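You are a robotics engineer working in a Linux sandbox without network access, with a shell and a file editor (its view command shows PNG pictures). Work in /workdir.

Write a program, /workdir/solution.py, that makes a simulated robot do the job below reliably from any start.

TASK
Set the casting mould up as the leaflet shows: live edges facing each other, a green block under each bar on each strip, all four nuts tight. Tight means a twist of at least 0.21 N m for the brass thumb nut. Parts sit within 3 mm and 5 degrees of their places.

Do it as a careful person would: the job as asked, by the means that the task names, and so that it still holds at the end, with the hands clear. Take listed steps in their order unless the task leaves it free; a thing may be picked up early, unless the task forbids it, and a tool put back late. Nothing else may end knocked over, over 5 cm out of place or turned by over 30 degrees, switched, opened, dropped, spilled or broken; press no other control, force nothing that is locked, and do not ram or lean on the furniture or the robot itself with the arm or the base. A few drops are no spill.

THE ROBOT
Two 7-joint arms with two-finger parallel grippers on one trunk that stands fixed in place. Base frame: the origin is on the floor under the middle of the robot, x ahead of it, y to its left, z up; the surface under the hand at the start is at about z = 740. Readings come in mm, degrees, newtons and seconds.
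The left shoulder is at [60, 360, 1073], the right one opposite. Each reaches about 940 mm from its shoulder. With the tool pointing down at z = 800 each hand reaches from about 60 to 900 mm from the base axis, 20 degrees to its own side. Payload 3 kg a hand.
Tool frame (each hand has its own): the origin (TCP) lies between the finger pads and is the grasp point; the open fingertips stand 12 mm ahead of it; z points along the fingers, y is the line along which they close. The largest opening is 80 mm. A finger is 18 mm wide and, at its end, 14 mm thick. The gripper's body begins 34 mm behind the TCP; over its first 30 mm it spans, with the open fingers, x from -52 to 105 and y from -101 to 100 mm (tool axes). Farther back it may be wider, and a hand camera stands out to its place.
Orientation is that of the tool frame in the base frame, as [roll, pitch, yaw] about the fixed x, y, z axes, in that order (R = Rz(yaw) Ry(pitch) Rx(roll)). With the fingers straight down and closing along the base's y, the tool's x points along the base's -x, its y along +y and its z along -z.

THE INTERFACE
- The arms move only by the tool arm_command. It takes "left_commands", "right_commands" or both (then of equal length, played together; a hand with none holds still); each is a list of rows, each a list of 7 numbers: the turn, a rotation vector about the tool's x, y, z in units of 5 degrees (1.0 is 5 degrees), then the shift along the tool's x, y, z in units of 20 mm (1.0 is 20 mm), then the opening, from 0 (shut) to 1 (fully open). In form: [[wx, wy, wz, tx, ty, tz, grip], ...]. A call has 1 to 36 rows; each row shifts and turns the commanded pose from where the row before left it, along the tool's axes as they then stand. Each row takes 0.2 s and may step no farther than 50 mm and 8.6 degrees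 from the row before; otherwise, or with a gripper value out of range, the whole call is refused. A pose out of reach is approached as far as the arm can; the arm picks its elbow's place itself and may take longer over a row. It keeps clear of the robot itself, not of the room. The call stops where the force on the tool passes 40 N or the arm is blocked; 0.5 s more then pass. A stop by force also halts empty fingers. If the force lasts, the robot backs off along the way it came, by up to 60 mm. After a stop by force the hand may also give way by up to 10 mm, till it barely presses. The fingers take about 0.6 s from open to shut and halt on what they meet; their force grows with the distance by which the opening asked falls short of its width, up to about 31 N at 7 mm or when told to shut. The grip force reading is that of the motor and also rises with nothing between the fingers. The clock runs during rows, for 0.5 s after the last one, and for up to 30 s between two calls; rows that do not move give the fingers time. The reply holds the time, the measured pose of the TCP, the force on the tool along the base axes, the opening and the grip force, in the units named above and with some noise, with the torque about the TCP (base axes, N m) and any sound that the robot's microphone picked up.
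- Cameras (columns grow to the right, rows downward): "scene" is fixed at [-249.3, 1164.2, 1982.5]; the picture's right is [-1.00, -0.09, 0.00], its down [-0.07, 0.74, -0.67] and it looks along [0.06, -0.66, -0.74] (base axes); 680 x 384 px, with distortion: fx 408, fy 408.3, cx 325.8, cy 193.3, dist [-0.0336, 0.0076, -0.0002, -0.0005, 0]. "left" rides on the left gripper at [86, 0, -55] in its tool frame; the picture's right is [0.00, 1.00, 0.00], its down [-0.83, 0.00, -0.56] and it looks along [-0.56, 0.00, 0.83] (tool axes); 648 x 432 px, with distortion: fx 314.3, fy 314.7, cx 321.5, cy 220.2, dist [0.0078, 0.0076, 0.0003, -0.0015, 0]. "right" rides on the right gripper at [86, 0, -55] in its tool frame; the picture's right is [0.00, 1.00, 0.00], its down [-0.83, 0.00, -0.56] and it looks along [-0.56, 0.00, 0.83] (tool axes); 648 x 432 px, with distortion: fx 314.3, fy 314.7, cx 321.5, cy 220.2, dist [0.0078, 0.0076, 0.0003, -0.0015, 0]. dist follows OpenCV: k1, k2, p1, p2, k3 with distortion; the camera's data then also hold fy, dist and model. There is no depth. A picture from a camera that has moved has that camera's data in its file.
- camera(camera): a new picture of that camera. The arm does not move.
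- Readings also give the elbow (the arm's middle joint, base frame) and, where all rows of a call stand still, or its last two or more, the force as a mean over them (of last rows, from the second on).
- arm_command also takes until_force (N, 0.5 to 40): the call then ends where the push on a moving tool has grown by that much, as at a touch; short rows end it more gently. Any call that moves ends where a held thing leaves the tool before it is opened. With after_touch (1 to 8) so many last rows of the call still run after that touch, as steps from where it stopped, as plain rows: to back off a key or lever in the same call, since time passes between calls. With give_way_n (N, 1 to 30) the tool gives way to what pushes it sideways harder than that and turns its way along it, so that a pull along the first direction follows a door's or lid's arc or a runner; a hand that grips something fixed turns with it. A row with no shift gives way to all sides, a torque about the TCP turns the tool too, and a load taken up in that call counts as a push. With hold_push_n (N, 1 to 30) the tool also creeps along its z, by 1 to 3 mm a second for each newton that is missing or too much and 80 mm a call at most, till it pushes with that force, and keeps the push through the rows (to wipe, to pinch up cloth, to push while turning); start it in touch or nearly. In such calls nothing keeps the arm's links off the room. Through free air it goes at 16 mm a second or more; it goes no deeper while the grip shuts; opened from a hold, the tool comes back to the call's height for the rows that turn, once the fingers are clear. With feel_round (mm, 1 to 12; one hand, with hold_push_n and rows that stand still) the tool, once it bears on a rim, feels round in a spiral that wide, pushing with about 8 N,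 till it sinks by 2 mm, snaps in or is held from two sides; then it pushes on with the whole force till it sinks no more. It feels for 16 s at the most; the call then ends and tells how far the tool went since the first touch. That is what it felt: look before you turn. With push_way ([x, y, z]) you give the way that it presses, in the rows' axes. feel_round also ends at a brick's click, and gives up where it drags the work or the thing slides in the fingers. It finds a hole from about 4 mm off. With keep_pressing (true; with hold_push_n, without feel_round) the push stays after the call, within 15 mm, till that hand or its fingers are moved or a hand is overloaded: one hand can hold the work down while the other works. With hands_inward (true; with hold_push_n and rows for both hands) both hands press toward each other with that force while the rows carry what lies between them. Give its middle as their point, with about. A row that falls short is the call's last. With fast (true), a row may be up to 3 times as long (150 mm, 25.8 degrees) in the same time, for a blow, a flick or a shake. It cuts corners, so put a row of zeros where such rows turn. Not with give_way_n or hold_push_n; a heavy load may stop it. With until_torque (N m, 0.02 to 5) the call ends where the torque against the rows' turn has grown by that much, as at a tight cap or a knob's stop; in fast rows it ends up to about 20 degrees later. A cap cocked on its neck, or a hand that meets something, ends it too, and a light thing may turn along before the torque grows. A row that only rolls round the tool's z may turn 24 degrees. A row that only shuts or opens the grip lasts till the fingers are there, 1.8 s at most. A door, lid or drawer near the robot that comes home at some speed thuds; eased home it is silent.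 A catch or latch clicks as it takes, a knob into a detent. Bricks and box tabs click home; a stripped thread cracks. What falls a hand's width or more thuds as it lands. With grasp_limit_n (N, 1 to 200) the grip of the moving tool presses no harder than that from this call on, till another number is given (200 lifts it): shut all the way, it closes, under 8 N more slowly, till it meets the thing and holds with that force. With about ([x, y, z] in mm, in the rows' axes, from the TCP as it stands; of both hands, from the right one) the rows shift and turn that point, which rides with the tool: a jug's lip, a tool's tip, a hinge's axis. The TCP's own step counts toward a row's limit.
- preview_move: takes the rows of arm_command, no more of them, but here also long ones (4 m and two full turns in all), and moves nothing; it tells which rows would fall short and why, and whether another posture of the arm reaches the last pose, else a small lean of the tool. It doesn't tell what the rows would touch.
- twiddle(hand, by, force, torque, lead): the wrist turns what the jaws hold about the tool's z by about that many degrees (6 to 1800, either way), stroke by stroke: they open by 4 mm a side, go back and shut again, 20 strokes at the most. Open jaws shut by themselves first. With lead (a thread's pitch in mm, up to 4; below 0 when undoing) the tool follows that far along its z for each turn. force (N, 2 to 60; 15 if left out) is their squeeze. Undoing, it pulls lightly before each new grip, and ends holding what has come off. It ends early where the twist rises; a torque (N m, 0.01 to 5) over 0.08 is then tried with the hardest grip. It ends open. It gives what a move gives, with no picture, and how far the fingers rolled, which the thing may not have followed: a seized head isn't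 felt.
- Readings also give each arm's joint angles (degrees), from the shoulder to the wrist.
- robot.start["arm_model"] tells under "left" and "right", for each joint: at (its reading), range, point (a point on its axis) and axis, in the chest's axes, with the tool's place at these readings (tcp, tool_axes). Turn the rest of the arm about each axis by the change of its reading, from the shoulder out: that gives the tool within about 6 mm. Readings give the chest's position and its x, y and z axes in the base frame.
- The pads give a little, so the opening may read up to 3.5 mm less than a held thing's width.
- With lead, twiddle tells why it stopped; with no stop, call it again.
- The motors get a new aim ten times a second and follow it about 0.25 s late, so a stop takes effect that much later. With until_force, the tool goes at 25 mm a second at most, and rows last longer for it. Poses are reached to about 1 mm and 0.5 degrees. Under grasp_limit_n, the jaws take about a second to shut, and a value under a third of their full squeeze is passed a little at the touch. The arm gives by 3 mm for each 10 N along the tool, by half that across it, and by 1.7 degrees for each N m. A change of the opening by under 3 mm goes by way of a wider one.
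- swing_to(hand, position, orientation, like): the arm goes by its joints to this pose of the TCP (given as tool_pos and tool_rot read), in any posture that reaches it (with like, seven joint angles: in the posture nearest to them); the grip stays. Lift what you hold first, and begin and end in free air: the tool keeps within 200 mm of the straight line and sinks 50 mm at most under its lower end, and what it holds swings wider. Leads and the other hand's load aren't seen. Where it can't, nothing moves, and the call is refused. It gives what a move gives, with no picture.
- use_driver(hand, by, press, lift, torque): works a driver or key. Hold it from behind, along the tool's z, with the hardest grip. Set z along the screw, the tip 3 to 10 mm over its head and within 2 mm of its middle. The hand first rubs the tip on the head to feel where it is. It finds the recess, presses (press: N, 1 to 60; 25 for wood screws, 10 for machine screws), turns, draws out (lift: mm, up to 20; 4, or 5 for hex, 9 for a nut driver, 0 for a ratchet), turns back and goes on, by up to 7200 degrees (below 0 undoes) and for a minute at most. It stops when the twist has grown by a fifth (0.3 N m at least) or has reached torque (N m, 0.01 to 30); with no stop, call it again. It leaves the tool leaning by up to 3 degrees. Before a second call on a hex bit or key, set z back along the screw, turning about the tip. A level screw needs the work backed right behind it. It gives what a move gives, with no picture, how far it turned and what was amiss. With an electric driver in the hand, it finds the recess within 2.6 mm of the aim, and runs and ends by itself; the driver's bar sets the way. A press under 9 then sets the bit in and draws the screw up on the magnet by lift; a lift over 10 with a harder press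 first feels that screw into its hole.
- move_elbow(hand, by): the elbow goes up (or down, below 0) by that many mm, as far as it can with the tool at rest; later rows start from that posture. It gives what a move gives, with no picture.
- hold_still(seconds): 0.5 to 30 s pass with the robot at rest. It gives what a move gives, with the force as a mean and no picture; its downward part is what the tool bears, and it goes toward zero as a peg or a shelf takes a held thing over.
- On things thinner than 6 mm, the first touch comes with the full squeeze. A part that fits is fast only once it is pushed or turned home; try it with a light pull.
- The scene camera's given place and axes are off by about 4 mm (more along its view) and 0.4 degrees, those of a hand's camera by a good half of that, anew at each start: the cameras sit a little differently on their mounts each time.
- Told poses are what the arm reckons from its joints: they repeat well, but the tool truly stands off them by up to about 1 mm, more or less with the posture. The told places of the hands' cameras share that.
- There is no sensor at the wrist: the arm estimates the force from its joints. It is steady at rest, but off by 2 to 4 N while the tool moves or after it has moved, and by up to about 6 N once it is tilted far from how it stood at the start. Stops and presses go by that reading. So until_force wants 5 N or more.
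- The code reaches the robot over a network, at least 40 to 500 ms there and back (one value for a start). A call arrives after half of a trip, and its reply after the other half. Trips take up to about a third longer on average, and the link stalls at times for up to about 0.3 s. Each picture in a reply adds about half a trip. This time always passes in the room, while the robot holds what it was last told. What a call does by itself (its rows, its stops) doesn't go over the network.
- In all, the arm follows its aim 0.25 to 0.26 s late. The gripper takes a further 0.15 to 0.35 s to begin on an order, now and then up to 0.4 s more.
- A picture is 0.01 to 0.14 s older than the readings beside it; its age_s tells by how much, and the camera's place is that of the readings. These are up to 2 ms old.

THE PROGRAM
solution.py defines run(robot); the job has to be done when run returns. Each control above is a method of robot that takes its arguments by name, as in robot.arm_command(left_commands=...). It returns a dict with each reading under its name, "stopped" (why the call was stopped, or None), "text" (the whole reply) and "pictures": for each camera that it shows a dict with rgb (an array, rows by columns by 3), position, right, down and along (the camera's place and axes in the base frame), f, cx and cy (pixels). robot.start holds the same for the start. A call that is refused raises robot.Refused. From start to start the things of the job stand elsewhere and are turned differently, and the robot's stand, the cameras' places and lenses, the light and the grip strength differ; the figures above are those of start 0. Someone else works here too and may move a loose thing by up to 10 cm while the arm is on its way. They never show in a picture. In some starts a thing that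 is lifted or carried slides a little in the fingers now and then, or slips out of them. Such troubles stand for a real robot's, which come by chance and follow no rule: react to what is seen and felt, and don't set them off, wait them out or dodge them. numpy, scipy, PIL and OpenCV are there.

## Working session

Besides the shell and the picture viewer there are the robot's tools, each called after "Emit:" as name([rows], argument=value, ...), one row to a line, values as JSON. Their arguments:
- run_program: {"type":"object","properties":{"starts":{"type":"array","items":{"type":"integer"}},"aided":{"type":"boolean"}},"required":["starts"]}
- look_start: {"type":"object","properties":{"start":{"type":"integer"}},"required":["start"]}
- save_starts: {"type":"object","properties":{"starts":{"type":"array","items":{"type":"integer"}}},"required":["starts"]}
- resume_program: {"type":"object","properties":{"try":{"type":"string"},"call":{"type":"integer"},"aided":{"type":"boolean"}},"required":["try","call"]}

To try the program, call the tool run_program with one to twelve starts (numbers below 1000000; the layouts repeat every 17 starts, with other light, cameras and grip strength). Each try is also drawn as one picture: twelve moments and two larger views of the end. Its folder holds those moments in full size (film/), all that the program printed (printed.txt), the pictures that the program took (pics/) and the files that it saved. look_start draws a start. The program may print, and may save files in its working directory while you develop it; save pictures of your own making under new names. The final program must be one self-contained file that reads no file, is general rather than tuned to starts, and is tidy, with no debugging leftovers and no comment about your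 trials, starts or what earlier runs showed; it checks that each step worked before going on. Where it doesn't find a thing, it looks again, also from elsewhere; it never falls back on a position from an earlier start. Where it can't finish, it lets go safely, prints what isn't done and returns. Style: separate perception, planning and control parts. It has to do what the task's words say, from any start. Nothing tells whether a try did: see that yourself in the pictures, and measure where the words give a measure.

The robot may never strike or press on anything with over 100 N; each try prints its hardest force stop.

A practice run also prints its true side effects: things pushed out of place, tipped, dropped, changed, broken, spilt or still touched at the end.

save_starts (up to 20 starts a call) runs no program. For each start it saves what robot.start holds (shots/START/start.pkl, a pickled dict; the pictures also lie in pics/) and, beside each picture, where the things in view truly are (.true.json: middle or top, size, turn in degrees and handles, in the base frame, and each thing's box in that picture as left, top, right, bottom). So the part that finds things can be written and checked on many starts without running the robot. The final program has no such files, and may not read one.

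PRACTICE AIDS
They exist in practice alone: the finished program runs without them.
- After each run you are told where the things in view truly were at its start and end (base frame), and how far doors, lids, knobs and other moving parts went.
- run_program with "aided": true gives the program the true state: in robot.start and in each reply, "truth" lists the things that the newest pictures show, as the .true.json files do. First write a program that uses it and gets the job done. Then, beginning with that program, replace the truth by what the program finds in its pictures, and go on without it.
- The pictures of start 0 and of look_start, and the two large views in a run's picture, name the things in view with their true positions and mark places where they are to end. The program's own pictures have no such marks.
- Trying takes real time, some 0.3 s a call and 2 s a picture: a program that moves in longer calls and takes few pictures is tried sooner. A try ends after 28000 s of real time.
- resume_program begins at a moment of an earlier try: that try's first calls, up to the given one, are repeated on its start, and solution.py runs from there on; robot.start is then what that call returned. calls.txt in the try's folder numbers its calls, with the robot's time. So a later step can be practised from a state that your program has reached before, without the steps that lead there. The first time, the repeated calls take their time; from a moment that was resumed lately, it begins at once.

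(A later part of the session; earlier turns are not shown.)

```bash
cd /workdir && ls && ls runs | tail -30 && wc -l src/*.py
```

```text
__pycache__
dev
pics
runs
shots
solution.py
src
start0
025_start6
025_start9
026_start0
026_start10
026_start13
026_start6
027_start6
028_start6
029_start4
030_start6
031_start21
031_start23
031_start25
031_start27
031_start28
031_start29
031_start31
031_start32
032_start23
032_start34
032_start35
032_start36
032_start37
032_start39
032_start41
032_start43
032_start44
032_start46
032_start47
032_start50
    17 src/00_head.py
   284 src/10_geometry.py
   337 src/20_vision.py
   251 src/30_search.py
   113 src/35_bench.py
   654 src/40_planning.py
   164 src/50_arm.py
   453 src/60_skills.py
   162 src/70_job.py
  2435 total
```

```bash
cd /workdir && cat src/20_vision.py src/30_search.py
```

```text
# ======================================================================================
# Perception, 1: pictures, colours and the fitting of a known shape to its edges
# ======================================================================================

def ramp(values, low, high):
    return np.clip((values - low) / (high - low), 0.0, 1.0)


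def glints(rgb, metal):
    """The small, very bright patches that border on the metal's own colour."""
    bright = (rgb[..., :2].min(axis=2) > 205).astype(np.uint8)
    count, labels, stats, _ = cv2.connectedComponentsWithStats(bright)
    beside = np.bincount(labels.ravel(), cv2.dilate(metal, np.ones((7, 7), np.uint8)).ravel(), count)
    keep = (stats[:, 2:4].max(axis=1) < 150) & (beside > 0.05 * stats[:, 4])
    keep[0] = False
    return cv2.morphologyEx(np.maximum(metal, keep[labels]), cv2.MORPH_CLOSE, np.ones((3, 3), np.uint8))


def colour_map(rgb, kind):
    """For each pixel, how much it looks like the material of a kind of part (0 to 1)."""
    smooth = cv2.GaussianBlur(rgb, (0, 0), 0.7)
    haze = 4.0 if kind == "block" else -6.0
    red, green, blue = np.log(np.maximum(smooth - haze, 4.0)).transpose(2, 0, 1)
    warm, yellow = red - green, green - blue
    if kind == "base":
        return ramp(-np.hypot(warm, yellow), -0.24, -0.14) * ramp(smooth[..., 1], 60, 115)
    if kind == "bar":
        return ramp(blue - red, -0.28, -0.14) * ramp(warm, -0.26, -0.16) * ramp(red - blue, -0.45, -0.3)
    if kind.endswith("wall"):
        return ramp(-yellow, 0.14, 0.25) * ramp(-warm, 0.05, 0.2)
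    if kind == "block":
        sheen = 0.11 * ramp(smooth[..., 1], 80, 135)
        return ramp(yellow - warm / 2 + sheen, 0.52, 0.64) * ramp(-warm, 0.24, 0.4) * ramp(smooth[..., 1], 18, 26)
    if kind == "red strip":
        return ramp(warm - yellow / 2, 0.33, 0.46) * ramp(yellow, -0.12, 0.02) * ramp(smooth[..., 0], 18, 36)
    if kind == "yellow strip":
        return ramp(yellow, 0.44, 0.56) * ramp(-warm, -0.5, -0.4) * ramp(warm, 0.03, 0.13) * ramp(smooth[..., 0], 40, 70)
    if kind == "nut":
        return glints(rgb, ramp(yellow, 0.46, 0.68) * ramp(-warm, -0.55, -0.42) * ramp(warm, -0.25, -0.1))
    grey = np.hypot(warm, yellow) < 0.2
    warm, yellow = (shade - (np.median(shade[grey]) if grey.any() else 0.0) for shade in (warm, yellow))
    if kind == "mat":
        return ramp(yellow, 0.06, 0.12) * ramp(-warm, 0.12, 0.2)
    if kind == "cloth":
        return ramp(warm, 0.38, 0.46) * ramp(yellow, 0.1, 0.2)
    if kind == "basket":
        return np.maximum(ramp(-warm - yellow, 0.12, 0.2) * ramp(-yellow, 0.0, 0.05),
                          ramp(warm, 0.2, 0.3) * ramp(-yellow, 0.0, 0.1))
    return ramp(yellow, 0.15, 0.25) * ramp(warm, 0.04, 0.12) * ramp(-warm, -0.45, -0.38)


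@dataclass
class Mount:
    """How a hand's camera truly sits, relative to where it is told to be."""
    correction: np.ndarray = field(default_factory=lambda: np.eye(4))
    calibrated: bool = False


class View:
    """A picture of a hand camera with the tool's pose and opening at that moment."""

    def __init__(self, picture, tool, opening, mount):
        self.pixels = np.asarray(picture["rgb"], np.uint8)
        self.height, self.width = self.pixels.shape[:2]
        self.focal = np.array([picture["f"], picture.get("fy", picture["f"])], float)
        self.centre = np.array([picture["cx"], picture["cy"]], float)
        self.distortion = np.asarray(picture.get("dist", np.zeros(5)), float)
        self.told = shift(*picture["position"])
        axes = np.array([picture["right"], picture["down"], picture["along"]], float).T
        self.told[:3, :3] = Rotation.from_matrix(axes).as_matrix()
        self.tool, self.opening, self.mount = tool, opening, mount
        self.rgb = self.pixels.astype(np.float32)
        self._colours, self._clear = {}, {}

    @property
    def pose(self):
        return self.told @ self.mount.correction

    @property
    def eye(self):
        return self.pose[:3, 3]

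    def colour(self, kind):
        if kind not in self._colours:
            self._colours[kind] = colour_map(self.rgb, kind).astype(np.float32)
        return self._colours[kind]

    def project(self, points):
        """Pixels and depths of points given in the base frame."""
        local = transform(inverse(self.pose), points)
        depth = np.maximum(local[..., 2], 1.0)
        x, y = np.clip(local[..., 0] / depth, -4, 4), np.clip(local[..., 1] / depth, -4, 4)
        k1, k2, p1, p2, k3 = self.distortion
        r2 = x * x + y * y
        capped = np.minimum(r2, 2.0)
        scale = 1 + capped * (k1 + capped * (k2 + capped * k3))
        bent = np.stack([x * scale + 2 * p1 * x * y + p2 * (r2 + 2 * x * x),
                         y * scale + 2 * p2 * x * y + p1 * (r2 + 2 * y * y)], axis=-1)
        return bent * self.focal + self.centre, depth

    def paint(self, bodies):
        """The mask of convex bodies, each given by its corners in the base frame."""
        mask = np.zeros((self.height, self.width), np.uint8)
        for corners in bodies:
            pixels, depth = self.project(corners)
            if (depth > 5.0).sum() >= 3:
                hull = cv2.convexHull(np.round(pixels[depth > 5.0] * 8).astype(np.int32))
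                cv2.fillConvexPoly(mask, hull, 1, shift=3)
        return mask

    def paint_things(self, things):
        """The mask of (kind, pose) pairs; of the base, only the studs."""
        return self.paint([transform(pose, solid.corners) for kind, pose in things
                           for solid in SHAPES[kind].solids[kind == "base":]])

    @property
    def clear(self):
        """The mask of pixels that show neither the fingers nor the picture's border."""
        calibrated = self.mount.calibrated
        if calibrated not in self._clear:
            fingers = self.paint(transform(self.tool, box_corners(finger_boxes(self.opening))))
            grow = 9 if calibrated else 35
            clear = 1 - cv2.dilate(fingers, cv2.getStructuringElement(cv2.MORPH_ELLIPSE, (grow, grow)))
            clear[:4], clear[-3:], clear[:, :3], clear[:, -3:] = 0, 0, 0, 0
            self._clear[calibrated] = clear.astype(np.float32)
        return self._clear[calibrated]

    @staticmethod
    def sample(image, pixels, method=cv2.INTER_LINEAR):
        grid = np.asarray(pixels, np.float32).reshape(len(pixels), -1, 2)
        values = cv2.remap(image, grid, None, method, borderMode=cv2.BORDER_CONSTANT)
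        return values.reshape(pixels.shape[:-1] + image.shape[2:])

    def shows(self, points):
        return self.sample(self.clear, self.project(points)[0]) > 0.99


def hidden_by(things, points, eye, margin):
    """Which points lie behind or right beside the things, given as (kind, pose) pairs."""
    hidden = np.zeros(len(points), bool)
    if not len(points):
        return hidden
    middle = points.mean(axis=0)
    spread = np.linalg.norm(points - middle, axis=1).max()
    for kind, pose in things:
        along = np.clip((pose[:3, 3] - middle) @ (eye - middle) / np.sum((eye - middle) ** 2), 0, 1)
        if np.linalg.norm(pose[:3, 3] - middle - along * (eye - middle)) < spread + SHAPES[kind].size[0]:
            back = inverse(pose)
            for solid in SHAPES[kind].solids:
                hidden |= solid.hides(transform(back, points), transform(back, eye), margin)
    return hidden


def visible_edges(kind, pose, view, others):
    """The edge samples that a view should show: points and tangents in the part's frame,
    the way out of the part, and which of them lie on its outline."""
    shape = SHAPES[kind]
    core, tangent, normal_a, normal_b = (shape.edges[:, i:i + 3] for i in (0, 3, 6, 9))
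    radius, recess = shape.edges[:, 12:13], shape.edges[:, 13] > 0
    eye = transform(inverse(pose), view.eye)
    sight = unit(eye - core)
    facing_a, facing_b = (normal_a * sight).sum(axis=1), (normal_b * sight).sum(axis=1)
    outline = (facing_a * facing_b < 0) & ~recess
    crease = (facing_a > 0.15) & ((facing_b > 0.15) | recess)
    upright_edge = np.abs(tangent[:, 2]) > 0.9
    crease &= ~upright_edge | ((normal_a * normal_b).sum(axis=1) < 0.5)
    middle = unit(normal_a + normal_b)
    across = unit(np.cross(tangent, sight))
    across *= np.where((across * middle).sum(axis=1, keepdims=True) < 0, -1, 1)
    points = core + radius * np.where(outline[:, None], across, middle)
    keep = (outline | crease) & (np.abs((tangent * sight).sum(axis=1)) < 0.96)
    if kind.endswith("strip"):
        dark_bark = np.where(facing_a > 0, normal_a[:, 1], normal_b[:, 1]) < -0.5
        keep &= ~(outline & dark_bark)
    for solid in shape.self_hiding:
        keep &= ~solid.hides(points, eye, 0.0)
    world = transform(pose, points)
    keep &= view.shows(world)
    keep[keep] = ~hidden_by(others, world[keep], view.eye, 2.5 if kind == "base" else 0.8)
    return points[keep], tangent[keep], across[keep], outline[keep]


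@dataclass
class Matches:
    """Edge samples of a part with the places where a picture shows those edges."""
    view: View
    points: np.ndarray
    pixels: np.ndarray
    normals: np.ndarray
    weights: np.ndarray
    outline: np.ndarray
    lengthwise: np.ndarray

    def residuals(self, pose):
        return ((self.view.project(transform(pose, self.points))[0] - self.pixels) * self.normals).sum(axis=1)

    def hits(self, pose, tolerance):
        """Which samples have a clear edge within about a pixel, or the tolerance in mm where that is more."""
        depth = self.view.project(transform(pose, self.points))[1]
        limit = np.maximum(1.2, tolerance * self.view.focal[0] / depth)
        return (np.abs(self.residuals(pose)) < limit) & (self.weights > 0.15)


def match_edges(kind, pose, view, others, reach):
    """Search across each visible edge, up to `reach` mm, for the step in the picture."""
    points, tangents, outward, outline = visible_edges(kind, pose, view, others)
    if len(points) < 3:
        return None
    pixels, depth = view.project(transform(pose, points))
    along = unit(view.project(transform(pose, points + 0.2 * tangents))[0] - pixels)
    normals = np.c_[along[:, 1], -along[:, 0]]
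    out = view.project(transform(pose, points + 0.2 * outward))[0] - pixels
    normals *= np.where((normals * out).sum(axis=1) < 0, -1, 1)[:, None]
    span = np.maximum(reach * view.focal[0] / depth, 2.0)
    spacing = np.maximum(span / 12, 0.4)
    offsets = spacing[:, None] * np.arange(-19, 20)
    line = pixels[:, None] + offsets[..., None] * normals[:, None]
    profile = sum(view.sample(view.rgb, line + side * along[:, None], cv2.INTER_CUBIC) for side in (-1, 0, 1)) / 3
    before, after = profile[:, 3:-7], profile[:, 7:-3]
    step = np.linalg.norm(after - before, axis=2)
    contrast = step / (np.linalg.norm(after + before, axis=2) / 2 + 40.0)
    colour = view.sample(view.colour(kind), line)
    inside, outside = np.maximum(colour[:, :-10], colour[:, 2:-8]), colour[:, 10:]
    if kind == "base":
        evidence = np.where((before - after).sum(axis=2) > 0, 1.0, 0.0) * (0.2 + inside)
    elif kind == "bar":
        evidence = 0.3 + 0.7 * np.maximum(inside, outside)
    elif kind.endswith("strip"):
        evidence = 0.05 + np.where(outline[:, None], inside * (1 - 0.6 * outside), np.maximum(inside, outside))
    else:
        evidence = np.where(outline[:, None], 0.03 + inside * (1 - 0.8 * outside), 0.5 * np.maximum(inside, outside))
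    offsets = offsets[:, 5:-5]
    usable = np.zeros(step.shape, bool)
    usable[:, 1:-1] = (step[:, 1:-1] >= step[:, :-2]) & (step[:, 1:-1] > step[:, 2:])
    usable &= (np.abs(offsets) <= span[:, None]) & (view.sample(view.clear, line[:, 5:-5]) > 0.99)
    strength = usable * np.tanh(contrast / 0.2) * evidence
    best = np.clip((strength * np.exp(-0.7 * (offsets / span[:, None]) ** 2)).argmax(axis=1), 1, step.shape[1] - 2)
    rows = np.arange(len(best))
    left, peak, right = (step[rows, best + i] for i in (-1, 0, 1))
    fine = np.clip(0.5 * (left - right) / np.minimum(left - 2 * peak + right, -1e-6), -1, 1)
    found = pixels + (offsets[rows, best] + fine * spacing)[:, None] * normals
    return Matches(view, points, found, normals, ramp(strength[rows, best], 0.05, 0.35), outline,
                   np.abs(tangents[:, 0]) > 0.8)


def nudged(pose, step):
    """The pose after a shift (mm) and a turn (degrees) along its own axes."""
    return pose @ shift(*step[:3]) @ turn(*step[3:])


def pose_error(reference, pose):
    relative = inverse(reference) @ pose
    return np.r_[relative[:3, 3], rotation_vector(relative)]


def pose_jacobian(match, pose):
    """How the residuals of the matches change with a nudge of the part's pose."""
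    view = match.view
    relative = inverse(view.pose) @ pose
    local = transform(relative, match.points)
    gradient = match.normals * view.focal / local[:, 2:]
    gradient = np.c_[gradient, -(gradient * local[:, :2]).sum(axis=1) / local[:, 2]]
    own = gradient @ relative[:3, :3]
    part = np.c_[own, np.radians(np.cross(match.points, own))]
    camera = -np.c_[gradient, np.radians(np.cross(local, gradient))]
    return part, camera


@dataclass
class Fit:
    """A part's pose as the pictures show it, and how well they bear it out."""
    pose: np.ndarray
    support: float = 0.0
    count: int = 0
    spread: np.ndarray = field(default_factory=lambda: np.full(6, 99.0))
    score: float = 0.0


def fit_shape(kind, guess, views, freedom, reach=4.0, others=(), mount=None):
    """Refine a pose on the edges in the views. `freedom` is how far it may be off along and about
    its own axes. With a mount, that camera's seat on its hand is refined as well."""
    pose = guess.copy()
    prior = 1.0 / np.r_[freedom, (3.0, 3.0, 3.0, 0.3, 0.3, 0.3) if mount else ()] ** 2
    size = len(prior)
    tolerance = 0.7 if len(views) == 1 or kind in ROUND else 1.1
    reaches = [reach] + [reach * 0.6 ** i for i in range(8) if reach * 0.6 ** i > tolerance + 0.3] + [tolerance + 0.1]
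    for reach in reaches:
        matches = [m for m in (match_edges(kind, pose, view, others, reach) for view in views) if m]
        if not matches:
            return Fit(guess)
        for _ in range(3):
            offset = np.r_[pose_error(guess, pose), pose_error(np.eye(4), mount.correction) if mount else ()]
            normal, slope = np.diag(prior), prior * offset
            for match in matches:
                residuals = match.residuals(pose)
                scale = max(0.35, 0.25 * reach * match.view.focal[0] / np.linalg.norm(match.view.eye - pose[:3, 3]))
                weights = match.weights / (1 + (residuals / scale) ** 2) / max(scale, 0.7) ** 2
                jacobian = np.hstack(pose_jacobian(match, pose))[:, :size]
                normal = normal + jacobian.T @ (jacobian * weights[:, None])
                slope = slope + jacobian.T @ (weights * residuals)
            step = -np.linalg.solve(normal, slope)
            pose = nudged(pose, step[:6])
            if mount:
                mount.correction = nudged(mount.correction, step[6:])
< truncated lines 306-321 >
...):
            continue
        x, y, width, height = cv2.boundingRect(body)
        window = np.s_[max(y - 12, 0):y + height + 12, max(x - 12, 0):x + width + 12]
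        core = transform(pose, 0.8 * shape.skin)
        in_front = [thing for thing in others if hidden_by([thing], core, view.eye, -0.5).any()]
        unhidden, open_ground = (view.clear[window] * (1 - cv2.dilate(view.paint_things(things)[window], np.ones((3, 3))))
                                 for things in (in_front, others))
        face = view.paint([transform(pose, corners) for corners in shape.coloured])[window]
        inner = cv2.erode(face, np.ones((3, 3), np.uint8)) * unhidden
        band = int(np.clip(2.5 * view.focal[0] / np.linalg.norm(view.eye - pose[:3, 3]), 3, 8))
        grown = [cv2.dilate(body[window], np.ones((2 * n + 1, 2 * n + 1), np.uint8)) for n in (1, band + 1)]
        ring = (grown[1] - grown[0]) * open_ground
        colour = view.colour(kind)[window]
        sums += (colour * inner).sum(), inner.sum(), (colour * ring).sum(), ring.sum()
    return sums[0] / (sums[1] + 10.0), sums[2] / (sums[3] + 10.0)


# ======================================================================================
# Perception, 2: finding parts in a set of pictures
# ======================================================================================

SURE_SCORE = {"bar": 0.76, "nut": 0.58, "block": 0.66}
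CONFIRMING_SCORE = {"long wall": 0.45, "short wall": 0.45, "block": 0.55, "nut": 0.55}
FAIR_SCORE = 0.42


class Plan:
    """A square grid over a patch of the bench, onto which pictures are laid at a chosen height."""

    def __init__(self, low, high, cell):
        self.low, self.cell = np.array(low, float), cell
        self.xy = np.stack(np.meshgrid(*(np.arange(a, b, cell) for a, b in zip(low, high))), axis=-1)

    def lay(self, views, layer, heights):
        """The mean over the views of what `layer(view)` shows at all of the heights at once."""
        total, weight = 0.0, 0.0
        for view in views:
            pixels = [view.project(np.dstack([self.xy, np.full(self.xy.shape[:2], z)]))[0] for z in heights]
            value = np.min([view.sample(layer(view), p) for p in pixels], axis=0)
            seen = np.min([view.sample(view.clear, p) for p in pixels], axis=0)
            seen = seen / np.sum((self.xy - view.eye[:2]) ** 2 + (view.eye[2] - heights[0]) ** 2 / 2, axis=2)
            seen = seen[..., None] if value.ndim == 3 else seen
            total, weight = total + seen * value, weight + seen
        return (total / np.maximum(weight, 1e-12)).astype(np.float32)

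    def cover(self, things, margin):
        """The mask of cells under the things."""
        mask = np.zeros(self.xy.shape[:2], np.uint8)
        for kind, pose in things:
            for solid in SHAPES[kind].solids:
                cells = (transform(pose, solid.corners)[:, :2] - self.low) / self.cell
                cv2.fillConvexPoly(mask, cv2.convexHull(np.round(cells).astype(np.int32)), 1)
        return cv2.distanceTransform(1 - mask, cv2.DIST_L2, 3) <= margin / self.cell

    def peaks(self, image, template, length, width, count):
        """Where a template of this length and width fits best: (strength, x, y, heading)."""
        rows, columns = image.shape[:2]
        side = int(math.hypot(rows, columns))
        best, angles = np.zeros((rows, columns), np.float32), np.zeros((rows, columns))
        for angle in np.arange(0, 180, max(3.0, 500 / length)) if length > 30 else (0, 45):
            warp = cv2.getRotationMatrix2D((columns / 2, rows / 2), angle, 1.0)
            warp[:, 2] += (side - columns) / 2, (side - rows) / 2
            turned = cv2.warpAffine(image, warp, (side, side))

            def means(along, across, *offsets):
                blurred = cv2.blur(turned, (round(along / self.cell) | 1, round(across / self.cell) | 1))
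                return [np.roll(blurred, (-round(y / self.cell), -round(x / self.cell)), (0, 1)) for x, y in offsets]

            strength = cv2.warpAffine(template(means, length, width), warp, (columns, rows), flags=cv2.WARP_INVERSE_MAP)
            angles[strength > best] = angle
            best = np.maximum(best, strength)
        found = []
        while len(found) < count and best.max() > 0.1:
            cell = np.unravel_index(best.argmax(), best.shape)
            found.append((float(best[cell]), *self.xy[cell], angles[cell]))
            local = (self.xy - self.xy[cell]) @ turn(z=angles[cell])[:2, :2]
            best[(np.abs(local) < (0.5 * length + 6, 0.5 * width + 9)).all(axis=2)] = 0
        return found


def patch_template(means, length, width):
    """A patch of a colour with none of that colour around it."""
    flanks = means(length, 9, (0, width / 2 + 10), (0, -width / 2 - 10))
    ends = means(9, width, (length / 2 + 10, 0), (-length / 2 - 10, 0))
    return means(length, width, (0, 0))[0] - 0.3 * sum(flanks) - 0.15 * sum(ends)


def frame_template(means, length, width):
    """A patch of a colour whose middle may be covered."""
    inner = means(length - 6, 15, (0, width / 2 - 10), (0, 10 - width / 2))
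    inner += means(15, width - 6, (length / 2 - 10, 0), (10 - length / 2, 0))
    outer = means(length, 9, (0, width / 2 + 8), (0, -width / 2 - 8)) + means(9, width, (length / 2 + 8, 0), (-length / 2 - 8, 0))
    return (sum(inner) - 0.7 * sum(outer)) / 4


def bar_template(means, length, width):
    """A grey band, greyer, lighter or darker than both sides, with a dark spot near each end."""
    band, left, right = means(length - 50, 9, (0, 0), (0, width / 2 + 9), (0, -width / 2 - 9))
    steps = np.stack([band - left, band - right])
    ridge = np.maximum(steps[..., 1].min(axis=0), -steps[..., 1].max(axis=0))
    sides = np.maximum(steps[..., 0].min(axis=0), 0.6 * np.tanh(4 * ridge))
    spots = means(6, 6, (STUD_Y, 0), (STUD_Y - 15, 0), (-STUD_Y, 0), (15 - STUD_Y, 0))
    holes = np.minimum(*((spots[i + 1] - spots[i]) @ (0.3, 1.0) for i in (0, 2)))
    return (band[..., 0] * sides * (0.3 + 0.7 * np.tanh(5 * np.maximum(holes, 0)))).astype(np.float32)


def bar_layer(view):
    return np.dstack([view.colour("bar"), np.log((view.rgb[..., 1] + 20.0) / 140)])


def attitudes(kind, fallen):
    """The ways a part can rest: groups of turns that give the same outline from above."""
    half, over, side = turn(z=180), turn(x=180), turn(x=90)
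    if kind in ROUND or kind == "base" or (kind in ("bar", "short wall") and not fallen):
        return [[np.eye(4)]]
    if kind in ("bar", "short wall"):
        return [[np.eye(4)], [side]]
    if not fallen:
        return [[np.eye(4), half]]
    if kind == "long wall":
        return [[np.eye(4), half], [side, inverse(side)]]
    return [[np.eye(4), half, over, half @ over], [inverse(side), half @ inverse(side)]]


def judged(kind, fit, views, others):
    """The fit with its score: do both the edges and the colours bear it out?"""
    inside, around = colour_agreement(kind, fit.pose, views, others)
    if kind in ("bar", "base"):
        around = 0.0
    fit.score = fit.support * min(1.0, 0.2 + inside) * (1 - around) * min(1.0, fit.count / 15)
    if kind not in ROUND:
        rolled = math.degrees(math.asin(np.abs(fit.pose[2, 1:3]).min()))
        fit.score *= 1 - (0.05 if lying_roll(kind, fit.pose) else 0.3) * ramp(rolled, 3.0, 8.0)
    return fit


def showing(views, point, count):
    """The nearest few views that have the point in their picture."""
    def within(view):
        pixel, depth = view.project(point)
        return depth > 20 and -40 < pixel[0] < view.width + 40 and -40 < pixel[1] < view.height + 40
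    return sorted(filter(within, views), key=lambda view: np.linalg.norm(view.eye - point))[:count]


def refit(kind, guess, views, others, play=5.0):
    """Fit a resting part whose pose is known to within about `play` mm."""
    if kind in ROUND:
        freedom = (play, play, play, 8.0, 8.0, 0.01)
    elif kind == "base":
        freedom = (play, play, 0.5, 0.05, 0.05, play / 2)
    elif lying_roll(kind, guess):
        freedom = (play, play, play, 6.0, play / 2, play / 2)
    else:
        freedom = (play, play, play / 2, 1.0, 2.0, play / 2)
    return judged(kind, fit_shape(kind, guess, views, freedom, play, others), views, others)


def best_lean(kind, fit, views, others):
    """Try other leans of a part, unless it clearly fits as it is."""
    if fit.score > (0.85 if kind in ROUND else 0.6) or fit.score < 0.1:
        return fit
    middle, few = shift(*fit.pose[:3, 3]), views[:3]
    if kind in ROUND:
        leans = (30, 60, 90, 130) if kind == "nut" else (35, 90)
        turns = [np.eye(4), turn(x=180)] + [turn(z=z) @ turn(x=lean) for lean in leans for z in range(0, 360, 45)]
        starts, freedom, reach = [middle @ t for t in turns], (3, 3, 3, 12, 12, 0.01), 2.5
    else:
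        length = SHAPES[kind].size[0]
        starts = [middle @ turn(z=heading(fit.pose)) @ turn(y=math.degrees(math.asin(rise / length))) @ turn(x=roll)
                  for rise in (0, -18, 18, -38, 38) for roll in range(0, 180 if kind in ("bar", "short wall") else 360, 30)]
        freedom, reach = (8, 8, 8, 12, 4, 4), 8.0
    rough = [judged(kind, fit_shape(kind, start, few, freedom, reach, others), few, others) for start in starts]
    fits = [refit(kind, f.pose, views, others, 2.0) for f in sorted(rough, key=lambda f: -f.score)[:3]]
    return max([fit] + fits, key=lambda f: f.score - 0.03 * (tilt(f.pose) > 5))


def search(kind, views, plan, known, count, levels=(TABLE_Z, TABLE_Z + BOARD_HEIGHT), fallen=False):
    """Up to `count` parts of a kind that the views show on the plan, apart from the known things."""
    solid = [thing for thing in known if thing[0] != "base"]
    guesses = []
    for turns, level in itertools.product(attitudes(kind, fallen), levels):
        length, width, height = np.abs(turns[0][:3, :3]) @ SHAPES[kind].size
        top = level + height
        if kind == "bar":
            image, template = plan.lay(views, bar_layer, [top]), bar_template
        else:
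            heights = [top] if kind == "base" or kind.endswith("strip") else [level + 0.3 * height, top - 1]
            free = ~plan.cover([(k, pose) for k, pose in solid if level + 3 < pose[2, 3] < top + 12], 3)
            image, template = plan.lay(views, lambda view: view.colour(kind), heights) * free, patch_template
        if kind in ROUND:
            length, width = 0.85 * length, 0.85 * width
        for strength, x, y, angle in plan.peaks(image, template, length, width, count + 3):
            middle = shift(x, y, top if kind == "base" else level + height / 2) @ turn(z=angle)
            guesses += [(strength, middle @ t) for t in turns]
    strongest = max((strength for strength, _ in guesses), default=0.0)
    fits = [refit(kind, pose, showing(views, pose[:3, 3], 5), known, 5.0 if kind in ROUND else 8.0)
            for strength, pose in guesses if strength > 0.25 * strongest]

    def taken(fit):
        return any(overlap(kind, fit.pose, *thing) for thing in solid + [(kind, f.pose) for f in found])

    found, tries = [], itertools.count()
    for fit in sorted(fits, key=lambda fit: -fit.score):
        if fit.score > 0.1 and not taken(fit):
            near = showing(views, fit.pose[:3, 3], 5)
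            if kind not in ROUND:
                fit = refit(kind, fit.pose, near, known, 3.0)
            if kind in ROUND or fallen and sum(f.score > 0.6 for f in found) < count and next(tries) < 3:
                fit = best_lean(kind, fit, near, known)
            if fit.score > 0.3 and TABLE_Z - 6 < lowest(kind, fit.pose) < max(levels) + 12 and not taken(fit):
                found.append(fit)
    return sorted(found, key=lambda fit: -fit.score)[:count]


def search_laden_base(last, load, views):
    """The base within a hand's length of its last pose; `load` holds its parts, with poses in its own frame."""
    plan = Plan(last[:2, 3] - 330, last[:2, 3] + 330, 3.0)
    image = plan.lay(views, lambda view: view.colour("base"), [last[2, 3]])
    guesses = [last] + [shift(x, y, last[2, 3]) @ turn(z=heading(last) + wrap(angle - heading(last), 180))
                        for _, x, y, angle in plan.peaks(image, frame_template, *SHAPES["base"].size[:2], 3)]
    fits = [fit_shape("base", guess @ shift(x, y), views, (9, 9, 0.5, 0.05, 0.05, 4.5), 9.0,
                      [(kind, guess @ shift(x, y) @ pose) for kind, pose in load])
            for guess in guesses for x, y in ((0, 0), (12, 0), (-12, 0), (0, 12), (0, -12))]
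    return max((fit for fit in fits if fit.support > 0.4), key=lambda fit: fit.support, default=None)


def overlap(kind, pose, other_kind, other_pose):
    """Whether a part would stand well inside another thing."""
    line = np.outer(np.linspace(-0.4, 0.4, 9), (SHAPES[kind].size[0], 0, 0))
    points = transform(inverse(other_pose) @ pose, line)
    return bool(np.mean(SHAPES[other_kind].solids[0].depth_outside(points) < (10.0 if kind == other_kind else 5.0)) > 0.4)


def confirm(kind, guess, views, others):
    """The fit of a part that should be near the guess, or None if the views don't bear that out."""
    starts = [guess, guess @ turn(z=180)] if kind == "long wall" else [guess]
    for play in (3.0, 8.0):
        fit = max((refit(kind, start, views, others, play) for start in starts), key=lambda fit: fit.score)
        if kind in ROUND or lying_roll(kind, guess):
            fit = best_lean(kind, fit, views, others)
        if fit.score > CONFIRMING_SCORE.get(kind, 0.62):
            return fit
    return None


def fit_held(kind, guess, view, others):
    """The fit of a part between the fingers. One picture tells little about distance, so the simplest
    account wins: the part is where it was taken, or it has slid down, or it has moved along the pads."""
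    def fitted(along, down, swing, reach, drop=0.0):
        sideways = 1.5 if kind.endswith("strip") else 0.4
        freedom = (along, sideways, down, 0.7, swing, 0.01 if kind in ROUND else sideways)
        return judged(kind, fit_shape(kind, raised(guess, -drop), [view], freedom, reach, others), [view], others)

    best = fitted(0.3, 0.3, 0.4, 2.0)
    moved = np.linalg.norm(pose_error(guess, best.pose)[[0, 2]]) > 1.0
    if moved or best.score < 0.6:
        slid = max((fitted(0.3, play, play / 3, play) for play in (4.0, 10.0)), key=lambda fit: fit.score)
        if slid.pose[2, 3] < guess[2, 3] and slid.score > best.score + (-0.03 if moved else 0.1):
            best = slid
    for drop in (3.0, 6.0):
        slid = fitted(0.3, 1.5, 0.6, 2.0, drop)
        if best.pose[2, 3] - slid.pose[2, 3] > 2.8 and slid.count > best.count + 2 and slid.score > best.score + 0.02:
            best = slid
    for play in (4.0, 8.0, 14.0):
        if best.support < 0.35 if kind in ROUND else best.score < 0.6:
            best = max(best, fitted(play, play, 1.5 * play, play), key=lambda fit: fit.score + 0.17 * (fit is best))
    return best
```

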